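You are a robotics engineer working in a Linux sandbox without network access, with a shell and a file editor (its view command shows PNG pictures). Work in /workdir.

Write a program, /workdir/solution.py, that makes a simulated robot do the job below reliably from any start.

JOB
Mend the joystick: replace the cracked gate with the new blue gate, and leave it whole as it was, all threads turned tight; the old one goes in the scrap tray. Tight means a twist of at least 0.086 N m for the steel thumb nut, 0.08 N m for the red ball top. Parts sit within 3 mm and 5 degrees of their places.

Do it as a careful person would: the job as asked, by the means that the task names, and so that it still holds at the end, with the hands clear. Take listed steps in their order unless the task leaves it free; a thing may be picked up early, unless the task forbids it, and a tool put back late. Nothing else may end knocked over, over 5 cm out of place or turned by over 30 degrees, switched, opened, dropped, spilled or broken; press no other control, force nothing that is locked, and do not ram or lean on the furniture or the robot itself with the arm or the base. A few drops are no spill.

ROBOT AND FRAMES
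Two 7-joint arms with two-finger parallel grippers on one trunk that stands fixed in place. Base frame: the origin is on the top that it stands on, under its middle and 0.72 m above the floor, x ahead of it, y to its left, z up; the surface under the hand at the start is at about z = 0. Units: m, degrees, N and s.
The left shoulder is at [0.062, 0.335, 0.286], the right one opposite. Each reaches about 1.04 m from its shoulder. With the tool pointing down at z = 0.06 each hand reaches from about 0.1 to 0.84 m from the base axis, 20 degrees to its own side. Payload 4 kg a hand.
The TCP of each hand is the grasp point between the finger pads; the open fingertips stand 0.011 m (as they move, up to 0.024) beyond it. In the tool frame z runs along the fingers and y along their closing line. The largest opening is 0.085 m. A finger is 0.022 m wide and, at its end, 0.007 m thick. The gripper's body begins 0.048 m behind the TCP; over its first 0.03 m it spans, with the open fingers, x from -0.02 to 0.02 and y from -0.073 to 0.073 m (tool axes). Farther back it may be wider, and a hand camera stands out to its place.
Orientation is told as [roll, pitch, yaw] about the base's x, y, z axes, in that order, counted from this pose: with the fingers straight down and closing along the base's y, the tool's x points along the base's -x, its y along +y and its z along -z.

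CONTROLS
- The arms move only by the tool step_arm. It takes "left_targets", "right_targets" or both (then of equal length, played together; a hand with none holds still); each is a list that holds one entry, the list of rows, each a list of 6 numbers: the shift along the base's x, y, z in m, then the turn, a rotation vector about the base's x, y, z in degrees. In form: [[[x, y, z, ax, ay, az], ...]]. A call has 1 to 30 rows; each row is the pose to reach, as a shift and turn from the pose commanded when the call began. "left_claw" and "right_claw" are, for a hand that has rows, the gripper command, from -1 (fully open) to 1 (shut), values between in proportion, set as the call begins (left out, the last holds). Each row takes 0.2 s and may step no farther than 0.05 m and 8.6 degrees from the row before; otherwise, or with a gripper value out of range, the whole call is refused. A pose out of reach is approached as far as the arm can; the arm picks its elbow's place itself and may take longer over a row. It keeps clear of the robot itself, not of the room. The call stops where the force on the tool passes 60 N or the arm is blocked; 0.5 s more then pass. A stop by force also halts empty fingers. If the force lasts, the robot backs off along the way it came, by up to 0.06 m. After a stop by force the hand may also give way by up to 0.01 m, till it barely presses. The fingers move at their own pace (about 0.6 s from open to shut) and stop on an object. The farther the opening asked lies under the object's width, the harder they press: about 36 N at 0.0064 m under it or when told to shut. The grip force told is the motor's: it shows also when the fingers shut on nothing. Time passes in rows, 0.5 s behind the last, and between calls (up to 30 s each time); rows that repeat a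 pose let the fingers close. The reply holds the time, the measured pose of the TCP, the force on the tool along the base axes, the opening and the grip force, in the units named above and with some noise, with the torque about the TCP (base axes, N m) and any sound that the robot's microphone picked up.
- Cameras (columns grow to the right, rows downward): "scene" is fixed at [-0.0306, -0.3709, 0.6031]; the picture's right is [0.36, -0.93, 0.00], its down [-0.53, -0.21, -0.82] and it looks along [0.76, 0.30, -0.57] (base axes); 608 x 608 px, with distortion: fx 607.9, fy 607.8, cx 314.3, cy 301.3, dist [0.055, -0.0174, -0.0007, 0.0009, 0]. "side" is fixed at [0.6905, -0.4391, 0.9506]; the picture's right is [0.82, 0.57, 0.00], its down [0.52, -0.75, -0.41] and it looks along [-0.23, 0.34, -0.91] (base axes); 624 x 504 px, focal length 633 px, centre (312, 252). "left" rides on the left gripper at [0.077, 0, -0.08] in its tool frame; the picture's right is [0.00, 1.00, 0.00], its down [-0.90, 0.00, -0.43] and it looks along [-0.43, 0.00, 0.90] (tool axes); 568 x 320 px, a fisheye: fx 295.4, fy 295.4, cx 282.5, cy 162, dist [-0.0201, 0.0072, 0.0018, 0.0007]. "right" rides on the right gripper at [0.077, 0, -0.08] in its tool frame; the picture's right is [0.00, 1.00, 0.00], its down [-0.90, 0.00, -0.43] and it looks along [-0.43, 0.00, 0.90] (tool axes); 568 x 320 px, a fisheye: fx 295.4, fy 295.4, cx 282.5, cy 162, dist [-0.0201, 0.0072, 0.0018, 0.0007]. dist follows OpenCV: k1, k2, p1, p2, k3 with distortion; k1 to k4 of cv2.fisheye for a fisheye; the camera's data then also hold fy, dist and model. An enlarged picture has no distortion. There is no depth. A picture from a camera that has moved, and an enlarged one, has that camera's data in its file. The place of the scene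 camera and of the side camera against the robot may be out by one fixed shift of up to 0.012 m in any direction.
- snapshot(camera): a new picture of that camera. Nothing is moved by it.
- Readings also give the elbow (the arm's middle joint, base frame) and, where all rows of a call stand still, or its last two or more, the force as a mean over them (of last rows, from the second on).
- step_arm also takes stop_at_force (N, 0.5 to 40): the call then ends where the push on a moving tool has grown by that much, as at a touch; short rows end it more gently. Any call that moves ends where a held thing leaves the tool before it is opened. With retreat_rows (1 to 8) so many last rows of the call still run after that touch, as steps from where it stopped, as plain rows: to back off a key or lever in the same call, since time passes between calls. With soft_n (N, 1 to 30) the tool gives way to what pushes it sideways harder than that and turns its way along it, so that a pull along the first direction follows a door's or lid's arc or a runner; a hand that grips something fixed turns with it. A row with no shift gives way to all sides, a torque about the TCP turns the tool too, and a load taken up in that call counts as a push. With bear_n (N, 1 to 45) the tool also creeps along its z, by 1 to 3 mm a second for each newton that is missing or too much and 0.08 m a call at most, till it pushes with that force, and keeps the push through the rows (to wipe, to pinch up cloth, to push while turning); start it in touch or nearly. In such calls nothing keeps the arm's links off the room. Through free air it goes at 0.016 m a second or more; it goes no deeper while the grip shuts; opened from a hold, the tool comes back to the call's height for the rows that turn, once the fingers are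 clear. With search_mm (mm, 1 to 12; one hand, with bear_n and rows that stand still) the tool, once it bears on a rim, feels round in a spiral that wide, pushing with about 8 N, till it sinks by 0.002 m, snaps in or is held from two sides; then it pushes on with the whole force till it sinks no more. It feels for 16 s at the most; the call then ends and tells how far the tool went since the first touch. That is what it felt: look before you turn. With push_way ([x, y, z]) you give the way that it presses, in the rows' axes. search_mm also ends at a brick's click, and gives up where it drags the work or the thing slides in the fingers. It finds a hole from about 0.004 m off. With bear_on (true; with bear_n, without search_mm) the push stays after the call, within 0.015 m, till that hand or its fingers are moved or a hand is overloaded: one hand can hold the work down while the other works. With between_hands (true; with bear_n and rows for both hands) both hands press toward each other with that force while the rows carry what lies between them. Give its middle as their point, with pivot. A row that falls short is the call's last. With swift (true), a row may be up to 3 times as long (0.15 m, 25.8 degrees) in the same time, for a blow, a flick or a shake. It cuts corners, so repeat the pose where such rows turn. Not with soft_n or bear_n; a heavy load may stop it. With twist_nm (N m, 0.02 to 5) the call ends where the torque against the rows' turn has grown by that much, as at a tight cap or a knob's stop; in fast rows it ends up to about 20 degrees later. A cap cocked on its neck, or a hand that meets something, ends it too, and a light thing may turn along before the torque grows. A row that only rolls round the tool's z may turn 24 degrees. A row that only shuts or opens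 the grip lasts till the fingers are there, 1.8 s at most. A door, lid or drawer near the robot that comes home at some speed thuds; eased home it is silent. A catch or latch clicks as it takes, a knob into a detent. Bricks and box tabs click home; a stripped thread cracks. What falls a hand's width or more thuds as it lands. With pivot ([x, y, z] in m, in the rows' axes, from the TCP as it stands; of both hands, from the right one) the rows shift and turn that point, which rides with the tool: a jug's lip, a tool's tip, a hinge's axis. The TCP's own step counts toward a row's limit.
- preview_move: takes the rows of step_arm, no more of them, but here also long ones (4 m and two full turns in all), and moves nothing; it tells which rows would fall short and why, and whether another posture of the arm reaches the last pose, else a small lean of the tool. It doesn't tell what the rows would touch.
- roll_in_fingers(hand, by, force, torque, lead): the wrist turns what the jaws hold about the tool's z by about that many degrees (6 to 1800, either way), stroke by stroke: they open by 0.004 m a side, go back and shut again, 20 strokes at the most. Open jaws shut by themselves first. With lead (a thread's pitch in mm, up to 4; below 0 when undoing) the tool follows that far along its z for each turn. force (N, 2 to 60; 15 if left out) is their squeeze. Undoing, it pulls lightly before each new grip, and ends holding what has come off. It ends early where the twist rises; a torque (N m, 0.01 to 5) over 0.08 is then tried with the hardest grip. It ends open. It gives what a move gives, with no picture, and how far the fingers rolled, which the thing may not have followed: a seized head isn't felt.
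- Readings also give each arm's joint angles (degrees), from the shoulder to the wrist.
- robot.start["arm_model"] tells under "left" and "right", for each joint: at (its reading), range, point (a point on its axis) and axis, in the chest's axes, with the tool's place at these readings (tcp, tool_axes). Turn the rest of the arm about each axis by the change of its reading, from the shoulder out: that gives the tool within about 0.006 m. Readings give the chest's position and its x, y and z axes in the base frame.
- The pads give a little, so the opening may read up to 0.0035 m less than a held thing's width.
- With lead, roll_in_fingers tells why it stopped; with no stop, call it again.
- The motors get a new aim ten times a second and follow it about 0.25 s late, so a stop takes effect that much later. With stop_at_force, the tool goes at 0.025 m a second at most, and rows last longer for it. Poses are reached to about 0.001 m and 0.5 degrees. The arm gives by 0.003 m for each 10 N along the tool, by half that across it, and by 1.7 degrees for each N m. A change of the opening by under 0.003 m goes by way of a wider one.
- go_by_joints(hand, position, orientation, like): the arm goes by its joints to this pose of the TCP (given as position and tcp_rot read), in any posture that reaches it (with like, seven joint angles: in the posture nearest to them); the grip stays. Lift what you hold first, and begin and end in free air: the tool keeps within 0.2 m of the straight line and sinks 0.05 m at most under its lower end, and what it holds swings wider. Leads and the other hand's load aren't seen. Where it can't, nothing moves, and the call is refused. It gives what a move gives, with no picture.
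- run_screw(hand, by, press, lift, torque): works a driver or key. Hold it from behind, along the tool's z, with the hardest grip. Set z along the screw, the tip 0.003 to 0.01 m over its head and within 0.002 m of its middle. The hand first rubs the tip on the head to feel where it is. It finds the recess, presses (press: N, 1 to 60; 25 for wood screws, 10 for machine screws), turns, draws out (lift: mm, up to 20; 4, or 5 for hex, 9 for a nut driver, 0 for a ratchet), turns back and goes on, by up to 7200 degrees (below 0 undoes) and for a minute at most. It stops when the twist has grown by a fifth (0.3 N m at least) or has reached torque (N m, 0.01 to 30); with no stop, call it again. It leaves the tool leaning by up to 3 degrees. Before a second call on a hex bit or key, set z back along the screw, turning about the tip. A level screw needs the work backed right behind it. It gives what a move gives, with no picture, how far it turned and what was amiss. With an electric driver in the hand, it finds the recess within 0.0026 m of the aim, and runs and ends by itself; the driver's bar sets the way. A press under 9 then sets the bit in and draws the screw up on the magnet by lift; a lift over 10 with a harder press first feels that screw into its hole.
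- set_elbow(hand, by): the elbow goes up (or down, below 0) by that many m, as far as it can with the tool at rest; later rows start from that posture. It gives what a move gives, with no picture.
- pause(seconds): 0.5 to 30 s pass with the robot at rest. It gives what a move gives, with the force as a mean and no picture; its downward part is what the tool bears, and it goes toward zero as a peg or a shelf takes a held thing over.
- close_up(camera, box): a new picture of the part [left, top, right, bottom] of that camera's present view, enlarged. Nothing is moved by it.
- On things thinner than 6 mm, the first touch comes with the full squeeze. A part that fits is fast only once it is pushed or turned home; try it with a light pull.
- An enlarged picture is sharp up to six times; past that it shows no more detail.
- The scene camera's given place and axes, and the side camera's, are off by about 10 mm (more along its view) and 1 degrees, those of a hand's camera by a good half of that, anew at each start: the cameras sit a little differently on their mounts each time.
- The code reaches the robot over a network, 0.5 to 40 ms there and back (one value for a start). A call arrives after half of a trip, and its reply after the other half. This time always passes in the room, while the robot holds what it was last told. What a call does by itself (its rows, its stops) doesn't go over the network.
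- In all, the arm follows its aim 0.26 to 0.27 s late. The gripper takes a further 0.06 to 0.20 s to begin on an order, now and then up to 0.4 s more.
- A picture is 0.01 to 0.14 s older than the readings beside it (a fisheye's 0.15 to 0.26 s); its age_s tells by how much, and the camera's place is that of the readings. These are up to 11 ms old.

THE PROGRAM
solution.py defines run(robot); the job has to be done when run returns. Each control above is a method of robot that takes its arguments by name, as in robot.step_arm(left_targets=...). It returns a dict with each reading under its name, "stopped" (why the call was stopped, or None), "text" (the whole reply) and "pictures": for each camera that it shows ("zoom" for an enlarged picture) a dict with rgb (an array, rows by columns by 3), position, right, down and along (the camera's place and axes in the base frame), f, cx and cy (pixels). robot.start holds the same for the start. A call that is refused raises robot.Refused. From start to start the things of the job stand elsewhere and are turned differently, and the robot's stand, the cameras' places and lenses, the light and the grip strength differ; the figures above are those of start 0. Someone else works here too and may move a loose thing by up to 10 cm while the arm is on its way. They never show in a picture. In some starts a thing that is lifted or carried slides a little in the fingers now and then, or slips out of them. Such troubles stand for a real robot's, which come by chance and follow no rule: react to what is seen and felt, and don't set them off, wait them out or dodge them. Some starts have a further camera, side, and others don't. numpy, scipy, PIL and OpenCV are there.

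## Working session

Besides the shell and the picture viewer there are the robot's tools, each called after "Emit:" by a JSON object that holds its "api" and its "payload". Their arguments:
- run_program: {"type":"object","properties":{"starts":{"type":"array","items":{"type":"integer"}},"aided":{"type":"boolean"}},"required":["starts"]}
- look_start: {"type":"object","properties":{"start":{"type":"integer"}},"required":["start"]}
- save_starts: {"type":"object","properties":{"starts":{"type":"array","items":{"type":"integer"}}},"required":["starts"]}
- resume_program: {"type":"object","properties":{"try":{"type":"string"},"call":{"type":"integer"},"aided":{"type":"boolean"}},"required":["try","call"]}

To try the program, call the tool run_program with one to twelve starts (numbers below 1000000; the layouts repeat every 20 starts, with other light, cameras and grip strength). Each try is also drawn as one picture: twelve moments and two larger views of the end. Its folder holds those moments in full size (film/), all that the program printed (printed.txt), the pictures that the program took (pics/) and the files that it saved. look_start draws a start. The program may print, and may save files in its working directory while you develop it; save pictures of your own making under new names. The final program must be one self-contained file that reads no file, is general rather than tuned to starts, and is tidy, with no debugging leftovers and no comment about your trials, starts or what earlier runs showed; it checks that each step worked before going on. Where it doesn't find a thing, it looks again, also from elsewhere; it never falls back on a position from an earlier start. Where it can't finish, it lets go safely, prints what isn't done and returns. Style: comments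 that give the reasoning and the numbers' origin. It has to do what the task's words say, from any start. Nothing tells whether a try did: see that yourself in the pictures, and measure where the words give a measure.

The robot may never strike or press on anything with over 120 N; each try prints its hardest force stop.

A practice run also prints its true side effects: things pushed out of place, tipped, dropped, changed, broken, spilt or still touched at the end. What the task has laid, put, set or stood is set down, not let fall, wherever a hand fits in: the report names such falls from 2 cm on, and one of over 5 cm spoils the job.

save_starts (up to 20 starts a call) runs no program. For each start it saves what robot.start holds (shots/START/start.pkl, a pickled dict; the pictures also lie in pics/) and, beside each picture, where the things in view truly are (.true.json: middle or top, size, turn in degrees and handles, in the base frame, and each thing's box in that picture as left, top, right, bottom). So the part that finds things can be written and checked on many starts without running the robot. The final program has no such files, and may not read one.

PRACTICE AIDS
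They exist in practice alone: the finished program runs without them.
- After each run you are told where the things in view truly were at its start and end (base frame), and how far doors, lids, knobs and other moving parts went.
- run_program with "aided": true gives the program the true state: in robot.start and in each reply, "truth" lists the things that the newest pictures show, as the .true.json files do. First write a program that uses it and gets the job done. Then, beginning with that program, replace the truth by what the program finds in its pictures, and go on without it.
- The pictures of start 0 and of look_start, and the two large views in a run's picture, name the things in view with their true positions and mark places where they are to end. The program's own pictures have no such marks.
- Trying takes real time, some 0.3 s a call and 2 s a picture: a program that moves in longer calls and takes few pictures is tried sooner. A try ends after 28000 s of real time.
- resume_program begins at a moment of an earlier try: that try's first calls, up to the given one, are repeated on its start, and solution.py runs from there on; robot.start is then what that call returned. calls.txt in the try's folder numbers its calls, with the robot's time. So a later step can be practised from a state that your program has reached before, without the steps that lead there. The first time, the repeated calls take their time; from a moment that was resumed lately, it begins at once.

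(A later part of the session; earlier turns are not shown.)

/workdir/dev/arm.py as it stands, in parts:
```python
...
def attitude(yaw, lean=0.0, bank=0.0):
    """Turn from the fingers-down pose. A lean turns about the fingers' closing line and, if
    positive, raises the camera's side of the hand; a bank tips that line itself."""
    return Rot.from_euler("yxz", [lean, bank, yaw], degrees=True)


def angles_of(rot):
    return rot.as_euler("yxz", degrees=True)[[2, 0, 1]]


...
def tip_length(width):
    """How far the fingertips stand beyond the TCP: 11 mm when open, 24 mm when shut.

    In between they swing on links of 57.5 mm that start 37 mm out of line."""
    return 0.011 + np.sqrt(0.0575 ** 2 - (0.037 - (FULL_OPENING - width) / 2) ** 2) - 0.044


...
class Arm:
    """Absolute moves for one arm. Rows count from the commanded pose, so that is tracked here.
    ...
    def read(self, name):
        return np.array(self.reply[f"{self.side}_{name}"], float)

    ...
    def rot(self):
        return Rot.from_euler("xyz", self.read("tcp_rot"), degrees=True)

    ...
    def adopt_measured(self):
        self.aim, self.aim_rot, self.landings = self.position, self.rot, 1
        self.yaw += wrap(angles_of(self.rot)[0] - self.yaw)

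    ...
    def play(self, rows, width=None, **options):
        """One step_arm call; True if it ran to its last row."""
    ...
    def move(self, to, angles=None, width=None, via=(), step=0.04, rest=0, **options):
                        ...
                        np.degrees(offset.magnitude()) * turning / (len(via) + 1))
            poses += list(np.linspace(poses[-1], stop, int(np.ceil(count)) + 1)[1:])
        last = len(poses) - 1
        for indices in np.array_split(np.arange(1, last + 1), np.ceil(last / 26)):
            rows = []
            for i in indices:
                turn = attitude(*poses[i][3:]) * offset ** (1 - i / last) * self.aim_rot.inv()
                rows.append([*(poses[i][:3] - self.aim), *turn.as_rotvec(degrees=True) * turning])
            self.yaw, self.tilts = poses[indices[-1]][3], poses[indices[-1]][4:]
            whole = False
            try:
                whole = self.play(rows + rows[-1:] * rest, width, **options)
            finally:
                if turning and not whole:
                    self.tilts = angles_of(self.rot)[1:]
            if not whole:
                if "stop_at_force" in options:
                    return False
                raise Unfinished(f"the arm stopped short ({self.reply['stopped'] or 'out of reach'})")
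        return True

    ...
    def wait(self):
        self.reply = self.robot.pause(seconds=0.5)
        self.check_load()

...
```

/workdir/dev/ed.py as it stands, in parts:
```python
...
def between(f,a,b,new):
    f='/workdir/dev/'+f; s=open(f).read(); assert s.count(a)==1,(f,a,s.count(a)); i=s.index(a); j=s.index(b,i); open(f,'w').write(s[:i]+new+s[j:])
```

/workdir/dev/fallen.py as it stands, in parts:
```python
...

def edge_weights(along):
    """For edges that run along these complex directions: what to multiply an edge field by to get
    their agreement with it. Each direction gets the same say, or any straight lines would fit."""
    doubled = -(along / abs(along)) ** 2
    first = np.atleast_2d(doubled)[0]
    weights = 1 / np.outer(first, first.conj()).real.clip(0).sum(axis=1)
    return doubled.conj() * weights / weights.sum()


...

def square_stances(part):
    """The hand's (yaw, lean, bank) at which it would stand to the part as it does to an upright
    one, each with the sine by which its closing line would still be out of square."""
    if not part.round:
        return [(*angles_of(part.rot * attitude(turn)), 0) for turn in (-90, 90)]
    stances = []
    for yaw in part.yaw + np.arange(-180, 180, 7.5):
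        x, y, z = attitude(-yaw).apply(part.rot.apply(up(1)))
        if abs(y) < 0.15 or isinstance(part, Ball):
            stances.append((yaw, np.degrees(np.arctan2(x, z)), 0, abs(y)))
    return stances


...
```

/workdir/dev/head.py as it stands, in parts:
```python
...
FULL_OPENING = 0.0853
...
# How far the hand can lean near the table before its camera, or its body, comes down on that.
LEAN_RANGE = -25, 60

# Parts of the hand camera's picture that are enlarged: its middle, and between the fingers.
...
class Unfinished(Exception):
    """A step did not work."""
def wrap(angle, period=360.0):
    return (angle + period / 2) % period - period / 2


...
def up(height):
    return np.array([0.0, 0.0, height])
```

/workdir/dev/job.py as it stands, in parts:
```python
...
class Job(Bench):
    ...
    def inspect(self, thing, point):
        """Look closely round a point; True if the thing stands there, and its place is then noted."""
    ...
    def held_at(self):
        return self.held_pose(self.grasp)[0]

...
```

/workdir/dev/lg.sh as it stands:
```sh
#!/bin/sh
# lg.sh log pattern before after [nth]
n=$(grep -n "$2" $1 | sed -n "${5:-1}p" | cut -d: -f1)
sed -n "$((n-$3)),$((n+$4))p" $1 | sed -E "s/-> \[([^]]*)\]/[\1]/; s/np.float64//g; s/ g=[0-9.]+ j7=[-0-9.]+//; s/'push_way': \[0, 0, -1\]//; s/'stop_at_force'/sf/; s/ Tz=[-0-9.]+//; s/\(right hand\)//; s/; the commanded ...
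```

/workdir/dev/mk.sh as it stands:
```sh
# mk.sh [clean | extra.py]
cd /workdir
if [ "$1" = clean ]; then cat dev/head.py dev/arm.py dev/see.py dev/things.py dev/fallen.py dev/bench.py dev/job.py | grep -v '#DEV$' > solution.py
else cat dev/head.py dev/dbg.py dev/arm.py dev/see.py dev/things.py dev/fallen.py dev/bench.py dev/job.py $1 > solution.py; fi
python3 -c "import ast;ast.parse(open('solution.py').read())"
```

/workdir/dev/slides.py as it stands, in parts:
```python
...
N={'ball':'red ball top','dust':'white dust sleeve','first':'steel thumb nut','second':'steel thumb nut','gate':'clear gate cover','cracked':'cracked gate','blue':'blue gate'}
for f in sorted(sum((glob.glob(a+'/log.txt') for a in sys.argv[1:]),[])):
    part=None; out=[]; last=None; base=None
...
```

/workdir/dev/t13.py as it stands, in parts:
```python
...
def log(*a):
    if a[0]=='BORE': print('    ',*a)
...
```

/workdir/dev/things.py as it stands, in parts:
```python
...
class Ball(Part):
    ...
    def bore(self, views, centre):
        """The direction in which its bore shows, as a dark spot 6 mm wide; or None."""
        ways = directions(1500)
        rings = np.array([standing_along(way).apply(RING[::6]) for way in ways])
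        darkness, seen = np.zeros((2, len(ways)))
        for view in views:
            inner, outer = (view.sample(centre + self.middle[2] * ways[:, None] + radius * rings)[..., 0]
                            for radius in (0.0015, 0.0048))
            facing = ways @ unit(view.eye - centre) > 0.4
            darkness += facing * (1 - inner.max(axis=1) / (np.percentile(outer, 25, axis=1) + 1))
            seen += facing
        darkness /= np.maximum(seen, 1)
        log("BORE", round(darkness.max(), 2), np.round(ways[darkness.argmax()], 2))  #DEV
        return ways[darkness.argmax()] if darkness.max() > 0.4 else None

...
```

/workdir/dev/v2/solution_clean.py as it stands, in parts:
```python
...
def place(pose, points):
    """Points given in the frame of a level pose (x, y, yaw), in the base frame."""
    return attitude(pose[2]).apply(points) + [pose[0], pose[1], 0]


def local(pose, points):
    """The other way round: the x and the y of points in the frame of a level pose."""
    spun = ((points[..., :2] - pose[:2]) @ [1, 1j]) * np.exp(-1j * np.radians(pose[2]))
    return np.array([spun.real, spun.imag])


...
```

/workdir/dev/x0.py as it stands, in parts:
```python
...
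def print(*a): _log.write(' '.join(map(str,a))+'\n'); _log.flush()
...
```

```bash
cd /workdir && python3 - <<'E'
import sys; sys.path.insert(0,'dev'); from ed import *
sub('things.py','darkness.max() > 0.4','darkness.max() > 0.2')
between('arm.py','            self.yaw, self.tilts = poses[indices[-1]][3]','            if not whole:\n                if "stop_at','''            # Wherever the call may be cut short, the yaw is within half a turn of its middle row's.
            self.yaw, whole = poses[indices[len(indices) // 2]][3], False
            try:
                whole = self.play(rows + rows[-1:] * rest, width, **options)
            finally:
                if whole:
                    self.yaw, self.tilts = poses[indices[-1]][3], poses[indices[-1]][4:]
                elif turning:
                    self.adopt_measured()
                    self.tilts = angles_of(self.rot)[1:]
''')
s=open('dev/fallen.py').read(); i=s.index('def square_stances')
open('dev/fallen.py','w').write(s[:i]+'''def pinches_on_plate(part):
    """Square to its sides, at its middle or towards an end, and with the tips flush with its underside."""
    for turn in (-90, 90):
        yaw, slant, bank = angles_of(part.rot * attitude(turn))
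        for lean in {np.clip(slant, *LEAN_RANGE), *LEANS}:
            tilt, angles = wrap(lean - slant), (yaw, lean, bank)
            corner = attitude(*angles).apply([-0.011 * np.sign(round(tilt)), 0, tip_length(part.width)])
            for shift, less in itertools.product((0, -0.015, 0.015, -0.03, 0.03), (0, 0.0015)):
                if LEAN_RANGE[0] <= tilt <= LEAN_RANGE[1]:
                    tcp = part.at + part.rot.apply([0, shift, part.hold + less]) + corner
                    yield 30 * abs(shift) + 300 * less + 0.01 * abs(tilt), tcp, angles, tilt, part.width


def pinches_on_round(part):
    """With the closing line across its axis, the hand can stand it up by leaning as much as it is
    tilted in the hand. A pinch on its ends can't, but may get it out of a narrow place."""
    for yaw, lean in itertools.product(part.yaw + np.arange(-180, 180, 7.5), LEANS):
        x, y, z = attitude(-yaw).apply(part.rot.apply(up(1)))
        tilt, angles = wrap(lean - np.degrees(np.arctan2(x, z))), (yaw, lean, 0)
        if abs(y) < 0.15 or isinstance(part, Ball):
            # From beyond its side, the sleeve's flange is in the way to its tube.
            width, _, low, high = max(part.solid) if abs(tilt) > 100 else part.solid[0]
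            waist = part.at + part.rot.apply(up(max((low + high) / 2, high - 0.009)))
            cost = 0.05 * max(abs(tilt - np.clip(tilt, *LEAN_RANGE)) - 10, 0) + 3 * abs(y)
        elif abs(x) < 0.07 and abs(z) < 0.35:
            width, waist, tilt, cost = part.size[2], part.at + part.rot.apply(part.middle), lean, 10
        else:
            continue
        for depth, aside in itertools.product((0.009, 0.006, 0.003, 0), (0, -0.0025, 0.0025)):
            tcp = waist + attitude(*angles).apply([aside, 0, tip_length(width) - depth])
            yield cost - 150 * depth + 3 * (depth == 0) + 200 * abs(aside), tcp, angles, tilt, width


def pinches(part):
    """Ways to hold a part as it lies, as (tcp, angles, tilt in the hand, width), the cheapest first.
    The costs favour what stands it upright, then a deep hold near its middle, then little leaning."""
    ways = pinches_on_round(part) if part.round else pinches_on_plate(part)
    return [way[1:] for way in sorted(
        ways, key=lambda way: way[0] + 0.01 * abs(way[2][1]) + 0.001 * abs(wrap(way[2][0] + 90)))]


''')
sub('head.py','LEAN_RANGE = -25, 60\n','LEANS = (-25, -15, 0, 15, 30, 45, 60)\nLEAN_RANGE = LEANS[0], LEANS[-1]\n')
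sub('fallen.py','''def edge_weights''','''def edge_weights''')
E
cat > dev/e5.py <<'E'


# ---- experiment: injected slips along real carries
import os as _os
_plan={'left':None,'done':{}}
_P=0.55
_play,_carry,_release=Arm.play,Job.carry,Job.release
def _iplay(self,rows,width=None,**o):
    if self.load and _plan['left'] is not None and 'stop_at_force' in o and width is None:
        rows=np.array(rows,float); cum=np.linalg.norm(np.diff(np.vstack([np.zeros(3),rows[:,:3]]),axis=0),axis=1).cumsum()
        if cum[-1]>_plan['left']:
            k=max(1,int(np.searchsorted(cum,_plan['left']))); _plan['left']=None
            _play(self,rows[:k],None,**o); job=_plan['job']
            log('INJECT',job.held.name,'case',np.round(local(job.case,job.held_at)*1000),'z',round(job.held_at[2]*1000))
            _play(self,[np.zeros(6)],min(self.opening+0.02,FULL_OPENING)); self.wait(); self.wait()
            self.adopt_measured(); raise Unfinished('it slipped (injected)')
        _plan['left']-=cum[-1]
    return _play(self,rows,width,**o)
def _icarry(self,tcp,angles):
    import inspect
    if 'rng' not in _plan: _plan['rng']=np.random.default_rng(int(abs(self.mount[0])*1e9))
    rng=_plan['rng']; step=[f.function for f in inspect.stack() if f.function in('remove','fit','scrap')]
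    key=(self.held.name,tuple(step)); _plan['job']=self
    if step and key not in _plan['done']:
        _plan['done'][key]=1
        if rng.random()<_P: _plan['left']=rng.uniform(0.003,np.linalg.norm((tcp-self.arm.aim)[:2])+0.11)
    return _carry(self,tcp,angles)
def _irelease(self):
    _plan['left']=None; return _release(self)
Arm.play,Job.carry,Job.release=_iplay,_icarry,_irelease
E
(OMP_NUM_THREADS=1 python3 dev/t13.py b > /tmp/b.txt; OMP_NUM_THREADS=1 python3 dev/t13.py p > /tmp/p.txt) & OMP_NUM_THREADS=1 python3 dev/t13.py r > /tmp/r.txt; wait; cat /tmp/b.txt /tmp/r.txt /tmp/p.txt | grep -v '^[0-9]'; sh dev/mk.sh
```

```text
     BORE 0.32 [-0.77 -0.06  0.64]
      case [-96.  -9.] tilt 130 seated False usual 0 pinch ([-179.0, 0.0, 0.0], 130, 0.035)  0.6s
     BORE 0.66 [-0.49  0.64  0.6 ]
      case [-49.  32.] tilt 127 seated False usual 0 pinch ([129.0, -15.0, 0.0], 112, 0.035)  0.4s
     BORE 0.68 [-0.51  0.57  0.64]
      case [-47. -42.] tilt 130 seated False usual 0 pinch ([133.0, -15.0, 0.0], 115, 0.035)  0.4s
     BORE 0.0 [-0.81 -0.22  0.54]
      case [-34. -36.] tilt 90 seated False usual 0 pinch ([56.0, -25.0, 0.0], 65, 0.035)  0.4s
     BORE 0.0 [-0.81 -0.22  0.54]
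      case [-34.  31.] tilt 90 seated False usual 0 pinch ([51.0, -25.0, 0.0], 65, 0.035)  0.4s
     BORE 0.0 [-0.79 -0.33  0.51]
      case [ -1. -69.] tilt 0 seated False usual 6 pinch ([-91.0, 0.0, 0.0], 0, 0.035)  0.5s
     BORE 0.0 [-0.79 -0.33  0.51]
      case [-33. -10.] tilt 90 seated False usual 0 pinch ([67.0, -25.0, 0.0], 65, 0.035)  0.4s
     BORE 0.0 [-0.74 -0.39  0.55]
      case [-116.   98.] tilt 90 seated False usual 0 pinch None ('drag', array([0.00442358, 0.00896838, 0.        ])) 17.9s
      case [-40. -17.] tilt 179 seated False usual 0 pinch ([31.0, -25.0, 0.0], 154, 0.032)  0.4s
      case [-26.  38.] tilt 36 seated False usual 0 pinch ([-126.0, 30.0, 0.0], 65, 0.0197)  1.4s
      case [ 45. -98.] tilt 105 seated False usual 0 pinch ([88.0, -25.0, 0.0], 80, 0.0152)  0.1s
      case [-19. -41.] tilt 0 seated False usual 4 pinch ([-137.0, 0.0, 0.0], 0, 0.0197)  1.8s
      case [-19. -41.] tilt 0 seated False usual 4 pinch ([-137.0, 0.0, 0.0], 0, 0.0197)  1.8s
      case [ 2. -7.] tilt 80 seated False usual 0 pinch ([-94.0, 60.0, 0.0], -20, 0.0152)  0.1s
      case [-31.  42.] tilt 92 seated False usual 0 pinch None ('drag', None) 2.8s
      case [-10.  13.] tilt 107 seated False usual 0 pinch ([-77.0, 0.0, 0.0], 107, 0.032)  0.1s
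      case [-24. -56.] tilt 22 seated False usual 0 pinch ([-92.0, 0.0, 0.0], -22, 0.0197)  0.1s
      case [-21.  -0.] tilt 0 seated False usual 2 pinch ([-17.0, 0.0, 0.0], 0, 0.0197)  1.8s
      case [  4. -40.] tilt 0 seated False usual 12 pinch ([-91.0, 0.0, 0.0], 0, 0.0152)  0.3s
      case [-84.  68.] tilt 177 seated False usual 0 pinch ([-23.0, -15.0, 0.0], 162, 0.0197)  3.6s
      case [ -7. -14.] tilt 107 seated False usual 0 pinch ([-151.0, 0.0, 0.0], 107, 0.032)  0.5s
      case [-28. -13.] tilt 92 seated False usual 0 pinch ([-121.0, 0.0, 0.0], 92, 0.0197)  0.3s
      case [-14.  11.] tilt 107 seated False usual 0 pinch ([-49.0, 0.0, 0.0], 107, 0.032)  0.4s
      case [ -3. -56.] tilt 24 seated False usual 0 pinch ([-79.0, 0.0, 0.0], -24, 0.0197)  0.3s
      case [ -3. -56.] tilt 19 seated False usual 0 pinch ([-86.0, 0.0, 0.0], -19, 0.0197)  0.3s
      case [-0. -0.] tilt 16 seated False usual 0 pinch ([-92.0, 4.0, -16.0], 0, 0.054)  0.0s
      case [57.  0.] tilt 14 seated False usual 0 pinch ([-77.0, 0.0, 14.0], 0, 0.054)  0.2s
      case [52. 28.] tilt 0 seated False usual 2 pinch ([-97.0, 0.0, 0.0], 0, 0.054)  0.0s
      case [ 93. 155.] tilt 0 seated False usual 1 pinch ([107.0, 0.0, 0.0], 0, 0.054)  0.0s
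      case [44. 21.] tilt 0 seated False usual 0 pinch ([-97.0, 15.0, 0.0], 15, 0.054)  0.1s
      case [62. 31.] tilt 6 seated False usual 0 pinch ([-83.0, -15.0, 6.0], -13, 0.054)  0.0s
      case [-136.   14.] tilt 15 seated False usual 0 pinch ([-43.0, -14.0, 2.0], 0, 0.058)  0.0s
      case [-35. -20.] tilt 17 seated False usual 0 pinch ([-93.0, -15.0, -14.0], -6, 0.054)  0.2s
      case [174.  28.] tilt 0 seated False usual 2 pinch ([-71.0, 0.0, 0.0], 0, 0.054)  0.0s
```

```bash
cd /workdir && sh dev/mk.sh dev/e5.py
```

```text
(no output)
```

Emit:
{"api": "run_program", "payload": {"starts": [200,201,202,203,204,205,206,207], "aided": true}}

```text
start 200: the program ran to its end; ended at 1050 s after 420 calls; force stops 0; side effects: none; picture: runs/018_start200/film.png
truly, at the start (base frame, m): joystick case middle [0.663, -0.158, 0.05], turned 1.0 degrees; blue gate middle [0.864, -0.127, 0.02], turned 5.0 degrees; clear gate cover middle [0.595, -0.16, 0.05], turned 1.0 degrees; white dust sleeve middle [0.595, -0.16, 0.067], turned 1.0 degrees; steel thumb nut middle [0.595, -0.2, 0.059], turned 1.0 degrees; steel thumb nut middle [0.594, -0.12, 0.059], turned 1.0 degrees; red ball top middle [0.595, -0.16, 0.099], turned 1.0 degrees; cracked gate middle [0.595, -0.16, 0.042], turned 1.0 degrees; scrap top [0.427, -0.185, 0.011], turned 5.0 degrees; leaflet middle [0.57, 0.162, 0.133], turned -13.0 degrees; scrap tray middle [0.427, -0.185, 0.02], turned 5.0 degrees; joystick repair board middle [0.655, -0.205, 0.008], turned 5.0 degrees; orange t-shirt middle [0.181, 0.008, 0.028]
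truly, at the end (base frame, m): joystick case middle [0.663, -0.159, 0.05], turned 1.0 degrees; blue gate middle [0.864, -0.128, 0.02], turned 5.0 degrees; clear gate cover middle [0.61, -0.315, 0.01], turned 95.0 degrees; white dust sleeve middle [0.713, -0.28, 0.021], turned 34.0 degrees; steel thumb nut middle [0.422, -0.297, 0.013], turned 21.0 degrees; steel thumb nut middle [0.44, -0.345, 0.013], turned 21.0 degrees; red ball top middle [0.492, -0.289, 0.023], turned -1.0 degrees; cracked gate middle [0.563, -0.165, 0.05], turned 2.0 degrees; scrap top [0.428, -0.185, 0.011], turned 5.0 degrees; joystick repair board middle [0.655, -0.206, 0.008], turned 5.0 degrees; scrap tray middle [0.428, -0.185, 0.02], turned 5.0 degrees; leaflet middle [0.57, 0.162, 0.133], turned -13.0 degrees
Trouble with the dust sleeve: it slipped (injected).
Trouble with the gate cover: it slipped out of the fingers.
Trouble with the cracked gate: it slipped (injected).
Trouble with the cracked gate: there is no way to get at the cracked gate.
Trouble with the cracked gate: there is no way to get at the cracked gate.
Trouble with the cracked gate: there is no way to get at the cracked gate.
Trouble with the cracked gate: there is no way to get at the cracked gate.
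Trouble with the cracked gate: there is no way to get at the cracked gate.
Trouble with the cracked gate: there is no way to get at the cracked gate.
Trouble with the cracked gate: there is no way to get at the cracked gate.
Stopped: gave up on the cracked gate. Not done: lay the cracked gate in the scrap tray; fit the blue gate; fit the gate cover; fit the second thumb nut; fit the first thumb nut; fit the dust sleeve; fit the ball top; check the scrap tray; check the joystick.

start 201: the program ran to its end; ended at 8878 s after 2549 calls; force stops 0; side effects: none; picture: runs/018_start201/film.png
truly, at the start (base frame, m): joystick case middle [0.643, -0.163, 0.05], turned 13.0 degrees; blue gate middle [0.833, -0.11, 0.02], turned 6.0 degrees; clear gate cover middle [0.577, -0.179, 0.05], turned 13.0 degrees; white dust sleeve middle [0.577, -0.179, 0.067], turned 13.0 degrees; steel thumb nut middle [0.586, -0.218, 0.059], turned 13.0 degrees; steel thumb nut middle [0.568, -0.14, 0.059], turned 13.0 degrees; red ball top middle [0.577, -0.179, 0.099], turned 13.0 degrees; cracked gate middle [0.577, -0.179, 0.042], turned 13.0 degrees; scrap top [0.397, -0.173, 0.011], turned 6.0 degrees; scrap tray middle [0.397, -0.173, 0.02], turned 6.0 degrees; joystick repair board middle [0.625, -0.19, 0.008], turned 6.0 degrees; leaflet middle [0.721, 0.129, 0.133], turned -3.0 degrees; orange t-shirt middle [0.181, 0.008, 0.028]
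truly, at the end (base frame, m): joystick case middle [0.643, -0.163, 0.05], turned 13.0 degrees; blue gate middle [0.833, -0.11, 0.02], turned 6.0 degrees; clear gate cover middle [0.577, -0.179, 0.05], turned 13.0 degrees; white dust sleeve middle [0.67, -0.281, 0.021], turned 5.0 degrees; steel thumb nut middle [0.732, -0.285, 0.013], turned 113.0 degrees; steel thumb nut middle [0.531, -0.157, 0.047], turned -37.0 degrees; red ball top middle [0.601, -0.302, 0.023], turned -161.0 degrees; cracked gate middle [0.576, -0.178, 0.042], turned 13.0 degrees; scrap top [0.397, -0.172, 0.011], turned 6.0 degrees; joystick repair board middle [0.625, -0.19, 0.008], turned 6.0 degrees; scrap tray middle [0.397, -0.172, 0.02], turned 6.0 degrees; leaflet middle [0.721, 0.129, 0.133], turned -3.0 degrees
Trouble with the ball top: it slipped (injected).
Trouble with the dust sleeve: it slipped (injected).
Trouble with the second thumb nut: it slipped (injected).
Trouble with the second thumb nut: the second thumb nut was not found.
Trouble with the second thumb nut: it slipped out of the fingers.
Trouble with the second thumb nut: the second thumb nut was not found.
Trouble with the second thumb nut: the second thumb nut was not found.
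Trouble with the second thumb nut: the second thumb nut was not found.
Trouble with the second thumb nut: the second thumb nut was not found.
Trouble with the second thumb nut: the second thumb nut was not found.
Stopped: gave up on the second thumb nut. Not done: take off the second thumb nut; take off the gate cover; lay the cracked gate in the scrap tray; fit the blue gate; fit the gate cover; fit the second thumb nut; fit the first thumb nut; fit the dust sleeve; fit the ball top; check the scrap tray; check the joystick.

start 202: the program ran to its end; ended at 4949 s after 1362 calls; force stops 0; side effects: none; picture: runs/018_start202/film.png
truly, at the start (base frame, m): joystick case middle [0.677, -0.193, 0.05], turned -2.0 degrees; blue gate middle [0.911, -0.136, 0.02], turned 1.0 degrees; clear gate cover middle [0.61, -0.191, 0.05], turned -2.0 degrees; white dust sleeve middle [0.61, -0.191, 0.067], turned -2.0 degrees; steel thumb nut middle [0.608, -0.231, 0.059], turned -2.0 degrees; steel thumb nut middle [0.611, -0.151, 0.059], turned -2.0 degrees; red ball top middle [0.61, -0.191, 0.099], turned -2.0 degrees; cracked gate middle [0.61, -0.191, 0.042], turned -2.0 degrees; scrap top [0.471, -0.164, 0.011], turned 1.0 degrees; leaflet middle [0.691, 0.152, 0.133], turned 15.0 degrees; orange t-shirt middle [0.231, 0.008, 0.028]; scrap tray middle [0.471, -0.164, 0.02], turned 1.0 degrees
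truly, at the end (base frame, m): joystick case middle [0.678, -0.193, 0.05], turned -2.0 degrees; blue gate middle [0.911, -0.136, 0.02], turned 1.0 degrees; clear gate cover middle [0.518, -0.278, 0.031], turned 55.0 degrees; white dust sleeve middle [0.653, -0.317, 0.021], turned 1.0 degrees; steel thumb nut middle [0.724, -0.32, 0.013], turned 17.0 degrees; steel thumb nut middle [0.646, -0.075, 0.013], turned -163.0 degrees; red ball top middle [0.584, -0.31, 0.023], turned -10.0 degrees; cracked gate middle [0.61, -0.19, 0.042], turned -2.0 degrees; scrap top [0.472, -0.164, 0.011], turned 1.0 degrees; scrap tray middle [0.472, -0.164, 0.02], turned 1.0 degrees; joystick repair board middle [0.697, -0.2, 0.008], turned 1.0 degrees; leaflet middle [0.691, 0.152, 0.133], turned 15.0 degrees; orange t-shirt middle [0.231, 0.008, 0.028]
Trouble with the ball top: it slipped (injected).
Trouble with the gate cover: it slipped (injected).
Trouble with the gate cover: there is no way to get at the gate cover.
Trouble with the gate cover: the gate cover was not found.
Trouble with the gate cover: there is no way to get at the gate cover.
Trouble with the gate cover: there is no way to get at the gate cover.
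Trouble with the gate cover: there is no way to get at the gate cover.
Trouble with the gate cover: the arm stopped short (out of reach).
Trouble with the gate cover: the arm stopped short (out of reach).
Stopped: gave up on the gate cover. Not done: take off the gate cover; lay the cracked gate in the scrap tray; fit the blue gate; fit the gate cover; fit the second thumb nut; fit the first thumb nut; fit the dust sleeve; fit the ball top; check the scrap tray; check the joystick.

start 203: the program ran to its end; ended at 1965 s after 926 calls; force stops 0; side effects: none; picture: runs/018_start203/film.png
truly, at the start (base frame, m): joystick case middle [0.629, -0.241, 0.05], turned 5.0 degrees; blue gate middle [0.846, -0.145, 0.02], turned 0.0 degrees; clear gate cover middle [0.561, -0.247, 0.05], turned 5.0 degrees; white dust sleeve middle [0.561, -0.247, 0.067], turned 5.0 degrees; steel thumb nut middle [0.565, -0.287, 0.059], turned 5.0 degrees; steel thumb nut middle [0.557, -0.208, 0.059], turned 5.0 degrees; red ball top middle [0.561, -0.247, 0.099], turned 5.0 degrees; cracked gate middle [0.561, -0.247, 0.042], turned 5.0 degrees; scrap top [0.406, -0.167, 0.011], turned 0.0 degrees; leaflet middle [0.525, 0.145, 0.133], turned 3.0 degrees; scrap tray middle [0.406, -0.167, 0.02], turned 0.0 degrees; joystick repair board middle [0.631, -0.206, 0.008], turned 0.0 degrees; orange t-shirt middle [0.181, 0.008, 0.028]
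truly, at the end (base frame, m): joystick case middle [0.628, -0.241, 0.05], turned 5.0 degrees; blue gate middle [0.56, -0.248, 0.042], turned 5.0 degrees; clear gate cover middle [0.561, -0.247, 0.05], turned 5.0 degrees; white dust sleeve middle [0.561, -0.247, 0.067], turned -107.0 degrees; steel thumb nut middle [0.564, -0.287, 0.059], turned -18.0 degrees; steel thumb nut middle [0.557, -0.207, 0.059], turned -82.0 degrees; red ball top middle [0.56, -0.247, 0.099], turned 31.0 degrees; cracked gate middle [0.406, -0.166, 0.016], turned 0.0 degrees; scrap top [0.406, -0.168, 0.011], turned 0.0 degrees; joystick repair board middle [0.631, -0.207, 0.008], turned 0.0 degrees; leaflet middle [0.525, 0.145, 0.133], turned 3.0 degrees; scrap tray middle [0.406, -0.168, 0.02], turned 0.0 degrees
Trouble with the first thumb nut: it slipped out of the fingers.
Trouble with the second thumb nut: it slipped (injected).
Trouble with the gate cover: it slipped (injected).
Trouble with the second thumb nut: the fingers did not close on the second thumb nut.
Trouble with the second thumb nut: the second thumb nut is not held upright.
Trouble with the second thumb nut: it slipped (injected).
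Trouble with the dust sleeve: it slipped (injected).
Trouble with the ball top: it slipped (injected).
Trouble with the cracked gate: the scrap tray was not found.
Not sure: the ball and the nuts were not all seen in their places.

start 204: the program ran to its end; ended at 404 s after 185 calls; force stops 0; side effects: none; picture: runs/018_start204/film.png
truly, at the start (base frame, m): joystick case middle [0.653, -0.193, 0.05], turned -4.0 degrees; blue gate middle [0.867, -0.145, 0.02], turned -1.0 degrees; clear gate cover middle [0.586, -0.188, 0.05], turned -4.0 degrees; white dust sleeve middle [0.586, -0.188, 0.067], turned -4.0 degrees; steel thumb nut middle [0.583, -0.228, 0.059], turned -4.0 degrees; steel thumb nut middle [0.588, -0.149, 0.059], turned -4.0 degrees; red ball top middle [0.586, -0.188, 0.099], turned -4.0 degrees; cracked gate middle [0.586, -0.188, 0.042], turned -4.0 degrees; scrap top [0.427, -0.158, 0.011], turned -1.0 degrees; leaflet middle [0.687, 0.187, 0.133], turned 11.0 degrees; scrap tray middle [0.427, -0.158, 0.02], turned -1.0 degrees; joystick repair board middle [0.651, -0.202, 0.008], turned -1.0 degrees; orange t-shirt middle [0.181, 0.008, 0.028]
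truly, at the end (base frame, m): joystick case middle [0.653, -0.193, 0.05], turned -4.0 degrees; blue gate middle [0.867, -0.145, 0.02], turned -1.0 degrees; clear gate cover middle [0.586, -0.189, 0.05], turned -4.0 degrees; white dust sleeve middle [0.586, -0.188, 0.067], turned -5.0 degrees; steel thumb nut middle [0.583, -0.228, 0.059], turned -4.0 degrees; steel thumb nut middle [0.588, -0.149, 0.059], turned -4.0 degrees; red ball top middle [0.557, -0.313, 0.023], turned 89.0 degrees; cracked gate middle [0.586, -0.189, 0.042], turned -4.0 degrees; scrap top [0.427, -0.158, 0.011], turned -1.0 degrees; joystick repair board middle [0.651, -0.202, 0.008], turned -1.0 degrees; scrap tray middle [0.427, -0.158, 0.02], turned -1.0 degrees
Trouble with the ball top: it slipped (injected).
Trouble with the ball top: the arm stopped short (out of reach).
Trouble with the ball top: the arm stopped short (out of reach).
Trouble with the ball top: the arm stopped short (out of reach).
Trouble with the ball top: the arm stopped short (out of reach).
Trouble with the ball top: the arm stopped short (out of reach).
Trouble with the ball top: the arm stopped short (out of reach).
Trouble with the ball top: the arm stopped short (out of reach).
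Stopped: gave up on the ball top. Not done: take off the ball top; take off the dust sleeve; take off the first thumb nut; take off the second thumb nut; take off the gate cover; lay the cracked gate in the scrap tray; fit the blue gate; fit the gate cover; fit the second thumb nut; fit the first thumb nut; fit the dust sleeve; fit the ball top; check the scrap tray; check the joystick.

start 205: the program ran to its end; ended at 1143 s after 462 calls; force stops 0; side effects: none; picture: runs/018_start205/film.png
truly, at the start (base frame, m): joystick case middle [0.656, -0.156, 0.05], turned -2.0 degrees; blue gate middle [0.873, -0.13, 0.02], turned 1.0 degrees; clear gate cover middle [0.588, -0.154, 0.05], turned -2.0 degrees; white dust sleeve middle [0.588, -0.154, 0.067], turned -2.0 degrees; steel thumb nut middle [0.587, -0.194, 0.059], turned -2.0 degrees; steel thumb nut middle [0.589, -0.114, 0.059], turned -2.0 degrees; red ball top middle [0.588, -0.154, 0.099], turned -2.0 degrees; cracked gate middle [0.588, -0.154, 0.042], turned -2.0 degrees; scrap top [0.433, -0.161, 0.011], turned 1.0 degrees; leaflet middle [0.612, 0.143, 0.133], turned 13.0 degrees; scrap tray middle [0.433, -0.161, 0.02], turned 1.0 degrees; joystick repair board middle [0.659, -0.195, 0.008], turned 1.0 degrees; orange t-shirt middle [0.181, 0.008, 0.028]
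truly, at the end (base frame, m): joystick case middle [0.656, -0.156, 0.05], turned -2.0 degrees; blue gate middle [0.588, -0.153, 0.042], turned -2.0 degrees; clear gate cover middle [0.588, -0.153, 0.05], turned -2.0 degrees; white dust sleeve middle [0.681, -0.28, 0.021], turned 1.0 degrees; steel thumb nut middle [0.751, -0.284, 0.013], turned 17.0 degrees; steel thumb nut middle [0.462, -0.217, 0.021], turned 88.0 degrees; red ball top middle [0.611, -0.276, 0.023], turned -9.0 degrees; cracked gate middle [0.43, -0.158, 0.016], turned -2.0 degrees; scrap top [0.433, -0.16, 0.011], turned 1.0 degrees; joystick repair board middle [0.659, -0.195, 0.008], turned 1.0 degrees; scrap tray middle [0.433, -0.16, 0.02], turned 1.0 degrees; leaflet middle [0.612, 0.143, 0.133], turned 13.0 degrees
Trouble with the second thumb nut: it slipped (injected).
Trouble with the second thumb nut: it slipped (injected).
Trouble with the second thumb nut: there is no way to get at the second thumb nut.
Trouble with the second thumb nut: there is no way to get at the second thumb nut.
Trouble with the second thumb nut: there is no way to get at the second thumb nut.
Trouble with the second thumb nut: there is no way to get at the second thumb nut.
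Trouble with the second thumb nut: there is no way to get at the second thumb nut.
Trouble with the second thumb nut: there is no way to get at the second thumb nut.
Trouble with the second thumb nut: there is no way to get at the second thumb nut.
Stopped: gave up on the second thumb nut. Not done: fit the second thumb nut; fit the first thumb nut; fit the dust sleeve; fit the ball top; check the scrap tray; check the joystick.

start 206: the program ran to its end; ended at 365 s after 167 calls; force stops 0; side effects: none; picture: runs/018_start206/film.png
truly, at the start (base frame, m): joystick case middle [0.654, -0.157, 0.05], turned 2.0 degrees; blue gate middle [0.882, -0.139, 0.02], turned 0.0 degrees; clear gate cover middle [0.586, -0.16, 0.05], turned 2.0 degrees; white dust sleeve middle [0.586, -0.16, 0.067], turned 2.0 degrees; steel thumb nut middle [0.588, -0.2, 0.059], turned 2.0 degrees; steel thumb nut middle [0.585, -0.12, 0.059], turned 2.0 degrees; red ball top middle [0.586, -0.16, 0.099], turned 2.0 degrees; cracked gate middle [0.586, -0.16, 0.042], turned 2.0 degrees; scrap top [0.442, -0.162, 0.011], turned 0.0 degrees; leaflet middle [0.644, 0.178, 0.133], turned 10.0 degrees; scrap tray middle [0.442, -0.162, 0.02], turned 0.0 degrees; joystick repair board middle [0.667, -0.201, 0.008], turned 0.0 degrees; orange t-shirt middle [0.231, 0.008, 0.028]
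truly, at the end (base frame, m): joystick case middle [0.654, -0.157, 0.05], turned 2.0 degrees; blue gate middle [0.882, -0.139, 0.02], turned 0.0 degrees; clear gate cover middle [0.587, -0.16, 0.05], turned 2.0 degrees; white dust sleeve middle [0.586, -0.16, 0.067], turned 2.0 degrees; steel thumb nut middle [0.588, -0.2, 0.059], turned 2.0 degrees; steel thumb nut middle [0.585, -0.12, 0.059], turned 2.0 degrees; red ball top middle [0.559, -0.281, 0.024], turned -179.0 degrees; cracked gate middle [0.586, -0.16, 0.042], turned 2.0 degrees; scrap top [0.442, -0.162, 0.011], turned 0.0 degrees; joystick repair board middle [0.667, -0.201, 0.008], turned 0.0 degrees; scrap tray middle [0.442, -0.162, 0.02], turned 0.0 degrees
Trouble with the ball top: it slipped (injected).
Trouble with the ball top: the arm stopped short (out of reach).
Trouble with the ball top: the arm stopped short (out of reach).
Trouble with the ball top: the arm stopped short (out of reach).
Trouble with the ball top: the arm stopped short (out of reach).
Trouble with the ball top: the arm stopped short (out of reach).
Trouble with the ball top: the arm stopped short (out of reach).
Trouble with the ball top: the arm stopped short (out of reach).
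Stopped: gave up on the ball top. Not done: take off the ball top; take off the dust sleeve; take off the first thumb nut; take off the second thumb nut; take off the gate cover; lay the cracked gate in the scrap tray; fit the blue gate; fit the gate cover; fit the second thumb nut; fit the first thumb nut; fit the dust sleeve; fit the ball top; check the scrap tray; check the joystick.

start 207: the program ran to its end; ended at 3766 s after 1295 calls; force stops 0; side effects: none; picture: runs/018_start207/film.png
truly, at the start (base frame, m): joystick case middle [0.64, -0.224, 0.05], turned -8.0 degrees; blue gate middle [0.837, -0.124, 0.02], turned 3.0 degrees; clear gate cover middle [0.572, -0.214, 0.05], turned -8.0 degrees; white dust sleeve middle [0.572, -0.214, 0.067], turned -8.0 degrees; steel thumb nut middle [0.566, -0.254, 0.059], turned -8.0 degrees; steel thumb nut middle [0.578, -0.175, 0.059], turned -8.0 degrees; red ball top middle [0.572, -0.214, 0.099], turned -8.0 degrees; cracked gate middle [0.572, -0.214, 0.042], turned -8.0 degrees; scrap top [0.399, -0.167, 0.011], turned 3.0 degrees; leaflet middle [0.617, 0.16, 0.133], turned -9.0 degrees; scrap tray middle [0.399, -0.167, 0.02], turned 3.0 degrees; joystick repair board middle [0.626, -0.195, 0.008], turned 3.0 degrees; orange t-shirt middle [0.181, 0.008, 0.028]
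truly, at the end (base frame, m): joystick case middle [0.64, -0.223, 0.05], turned -9.0 degrees; blue gate middle [0.572, -0.214, 0.042], turned -9.0 degrees; clear gate cover middle [0.573, -0.214, 0.05], turned -9.0 degrees; white dust sleeve middle [0.722, -0.107, 0.021], turned 0.0 degrees; steel thumb nut middle [0.538, -0.173, 0.047], turned -5.0 degrees; steel thumb nut middle [0.578, -0.174, 0.059], turned -21.0 degrees; red ball top middle [0.586, -0.087, 0.023], turned -169.0 degrees; cracked gate middle [0.398, -0.163, 0.016], turned 3.0 degrees; scrap top [0.399, -0.167, 0.011], turned 3.0 degrees; joystick repair board middle [0.626, -0.195, 0.008], turned 3.0 degrees; folded purple t-shirt middle [1.126, 0.014, 0.01], turned -1.0 degrees; folded purple t-shirt middle [1.131, 0.02, 0.031], turned 1.0 degrees; leaflet middle [0.617, 0.16, 0.133], turned -9.0 degrees
Trouble with the ball top: it slipped (injected).
Trouble with the gate cover: it slipped (injected).
Trouble with the blue gate: it slipped (injected).
Trouble with the gate cover: it slipped (injected).
Trouble with the second thumb nut: it slipped (injected).
Trouble with the first thumb nut: it slipped out of the fingers.
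Trouble with the first thumb nut: the first thumb nut was not found.
Trouble with the first thumb nut: the fingers did not close on the first thumb nut.
Trouble with the first thumb nut: the arm stopped short (out of reach).
Trouble with the first thumb nut: the arm stopped short (out of reach).
Trouble with the first thumb nut: the arm stopped short (out of reach).
Trouble with the first thumb nut: the arm stopped short (out of reach).
Trouble with the first thumb nut: the arm stopped short (out of reach).
Stopped: gave up on the first thumb nut. Not done: fit the first thumb nut; fit the dust sleeve; fit the ball top; check the scrap tray; check the joystick.
```

```bash
cd /workdir; cat > dev/sum.sh <<'E'
#!/bin/sh
# sum.sh run-dir : the story of the slips
python3 - "$@" <<'P'
import sys,re
N={'ball':'red ball','dust':'white dust','first':'steel','second':'steel','gate':'clear','cracked':'cracked','blue':'blue'}
for d in sys.argv[1:]:
    print('####',d); L=open(d+'/log.txt').read().split('\n'); T={}; last=None; cur=None; nf=0; pic=''; seen={}
    for l in L:
        if l.startswith('        true'):
            k=l.split('[')[0].strip()[5:]; T[k]=l.split(k)[1].strip(); seen[k]=1
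        if l.startswith('  pic'): pic=l.split()[1][:4]
        if re.match('INJECT|!! TROUBLE|PINCH|DRAG|FALLEN|BORE',l):
            l=l.replace('np.float64','')
            if l.startswith('FALLEN'):
                nf+=1
                if nf>2: continue
                key=N[l.split()[1]]; tr=[v for k,v in T.items() if k.startswith(key)]
                l='   '+pic+' '+re.sub(r' +',' ','|'.join(l.split('|')[:3]))[7:]+'  TRUE '+' '.join(tr)
            else: nf=0
            if l.startswith('!!') and 'injected' in l: continue
            key=re.sub(r'[-0-9. ]','',l)
            print(l[:210])
P
E
chmod +x dev/sum.sh; dev/sum.sh runs/018_start204 runs/018_start206 | head -40; W=330 sh dev/lg.sh runs/018_start204/log.txt 'stopped short' 8 4 | grep -v '     true'
```

```text
#### runs/018_start204
INJECT ball top case [ -3. -18.] z 104
   p014 ball top [ 581. -206. 104.] | 0.81 [ 544.4 -188.4 65.1] t45 1  TRUE [0.543, -0.188, 0.064] 61.0 122
   p017 ball top [ 534. -186. 55.] | 0.93 [ 544.1 -188.2 65.5] t8 1  TRUE [0.543, -0.188, 0.064] 61.0 122
BORE 0.37 [0.87 0.12 0.47]
PINCH ball top [ 538.1 -188.7   78.5] [  5. -25.   0.] 93 0.035
   p020 ball top [ 558. -318. 7.] | 0.87 [ 561.3 -308.8 24.8] t32 1  TRUE [0.562, -0.308, 0.025] 53.0 39
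BORE 0.0 [-0.92 -0.02  0.4 ]
PINCH ball top [ 558.2 -314.    37.8] [ 59. -25.   0.] 65 0.035
!! TROUBLE ball top the arm stopped short (out of reach)
!! TROUBLE ball top the arm stopped short (out of reach)
!! TROUBLE ball top the arm stopped short (out of reach)
!! TROUBLE ball top the arm stopped short (out of reach)
!! TROUBLE ball top the arm stopped short (out of reach)
!! TROUBLE ball top the arm stopped short (out of reach)
!! TROUBLE ball top the arm stopped short (out of reach)
#### runs/018_start206
INJECT ball top case [ -26. -113.] z 56
   p014 ball top [ 564. -273. 56.]  TRUE [0.458, -0.261, 0.023] -19.0 0
   p018 ball top [ 458. -261. 7.] | 0.94 [ 457.9 -261.2 23.3] t78 1 | 0.44 [ 467.8 -271.3 5.4] t16 0  TRUE [0.458, -0.261, 0.023] -19.0 0
BORE 0.0 [-0.88 -0.21  0.42]
PINCH ball top [ 455.5 -266.8   36.3] [ 67. -25.   0.] 65 0.035
!! TROUBLE ball top the arm stopped short (out of reach)
!! TROUBLE ball top the arm stopped short (out of reach)
!! TROUBLE ball top the arm stopped short (out of reach)
!! TROUBLE ball top the arm stopped short (out of reach)
!! TROUBLE ball top the arm stopped short (out of reach)
!! TROUBLE ball top the arm stopped short (out of reach)
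!! TROUBLE ball top the arm stopped short (out of reach)
  t=306.0 1x[0.0, 0.0, 0.0] w42.7  [558.1, -321.3, 32.7] [-0.6, 60.1, -91.9] F=[-0.42, 0.1, 0.03] o=42.5 
  t=307.4 4x[0.0, 0.0, 20.0]  {sf: 6} [559.0, -321.2, 52.7] [-0.6, 60.0, -92.0] F=[0.8, 0.1, 0.1] o=42.5 
  t=308.6 3x[0.0, 0.0, 102.2]   [559.7, -320.9, 153.8] [-0.7, 59.9, -92.0] F=[-0.8, 0.4, -0.4] o=42.5 
  t=310.9 9x[-0.8, 25.8, 0.0]/60   [556.9, -296.4, 154.5] [0.0, 0.2, -87.8] F=[-0.1, 0.0, 0.1] o=42.5 
  pic p021_close_views_
  t=317.0 24x[1.9, -31.0, 1.0]/180   [558.5, -320.5, 155.0] [-0.3, 0.0, 128.5] F=[0.2, 0.6, 0.4] o=42.5 right hand out of reach, approached as far as the arm can: row 20 (row 20: joint 6, 7 at its end (1 is at the shoulder); short by 0.001 m and 6.0 degrees)
!! TROUBLE ball top the arm stopped short (out of reach)
  t=318.0 1x[0.0, 0.0, 0.0] w51.5  [558.5, -320.6, 155.2] [-0.3, 0.0, 128.5] F=[0.2, -0.15, 0.04] o=51.7 
  t=322.3 19x[27.0, 131.9, 0.0]/137 w45.0  [584.9, -187.9, 154.2] [0.1, 0.1, -94.3] F=[-0.1, 0.2, -0.3] o=45.4 
  pic p022_check_case_
CASE [ 585.81 -188.92   -4.23] 6 0.19
```

```bash
cd /workdir; ls; ls dev; wc -l dev/head.py dev/dbg.py dev/arm.py dev/see.py dev/things.py dev/fallen.py dev/bench.py dev/job.py; cat dev/mk.sh
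```

```text
dev
mont.py
pics
runs
shots
solution.py
start0
truth.py
arm.py
bench.py
dbg.py
drops.pkl
e1.py
e2.py
e3.py
e4.py
e5.py
ed.py
fallen.py
head.py
job.py
job_v1.py
l1.py
lg.sh
mk.sh
off.py
see.py
slides.py
sum.sh
t1.py
t10.py
t11.py
t12.py
t13.py
t2.py
t3.py
t4.py
t5.py
t6.py
t7.py
t8.py
t9.py
things.py
v0.py
v2
x0.py
   67 dev/head.py
   22 dev/dbg.py
  220 dev/arm.py
  221 dev/see.py
  311 dev/things.py
  115 dev/fallen.py
  174 dev/bench.py
  669 dev/job.py
 1799 total
# mk.sh [clean | extra.py]
cd /workdir
if [ "$1" = clean ]; then cat dev/head.py dev/arm.py dev/see.py dev/things.py dev/fallen.py dev/bench.py dev/job.py | grep -v '#DEV$' > solution.py
else cat dev/head.py dev/dbg.py dev/arm.py dev/see.py dev/things.py dev/fallen.py dev/bench.py dev/job.py $1 > solution.py; fi
python3 -c "import ast;ast.parse(open('solution.py').read())"
```

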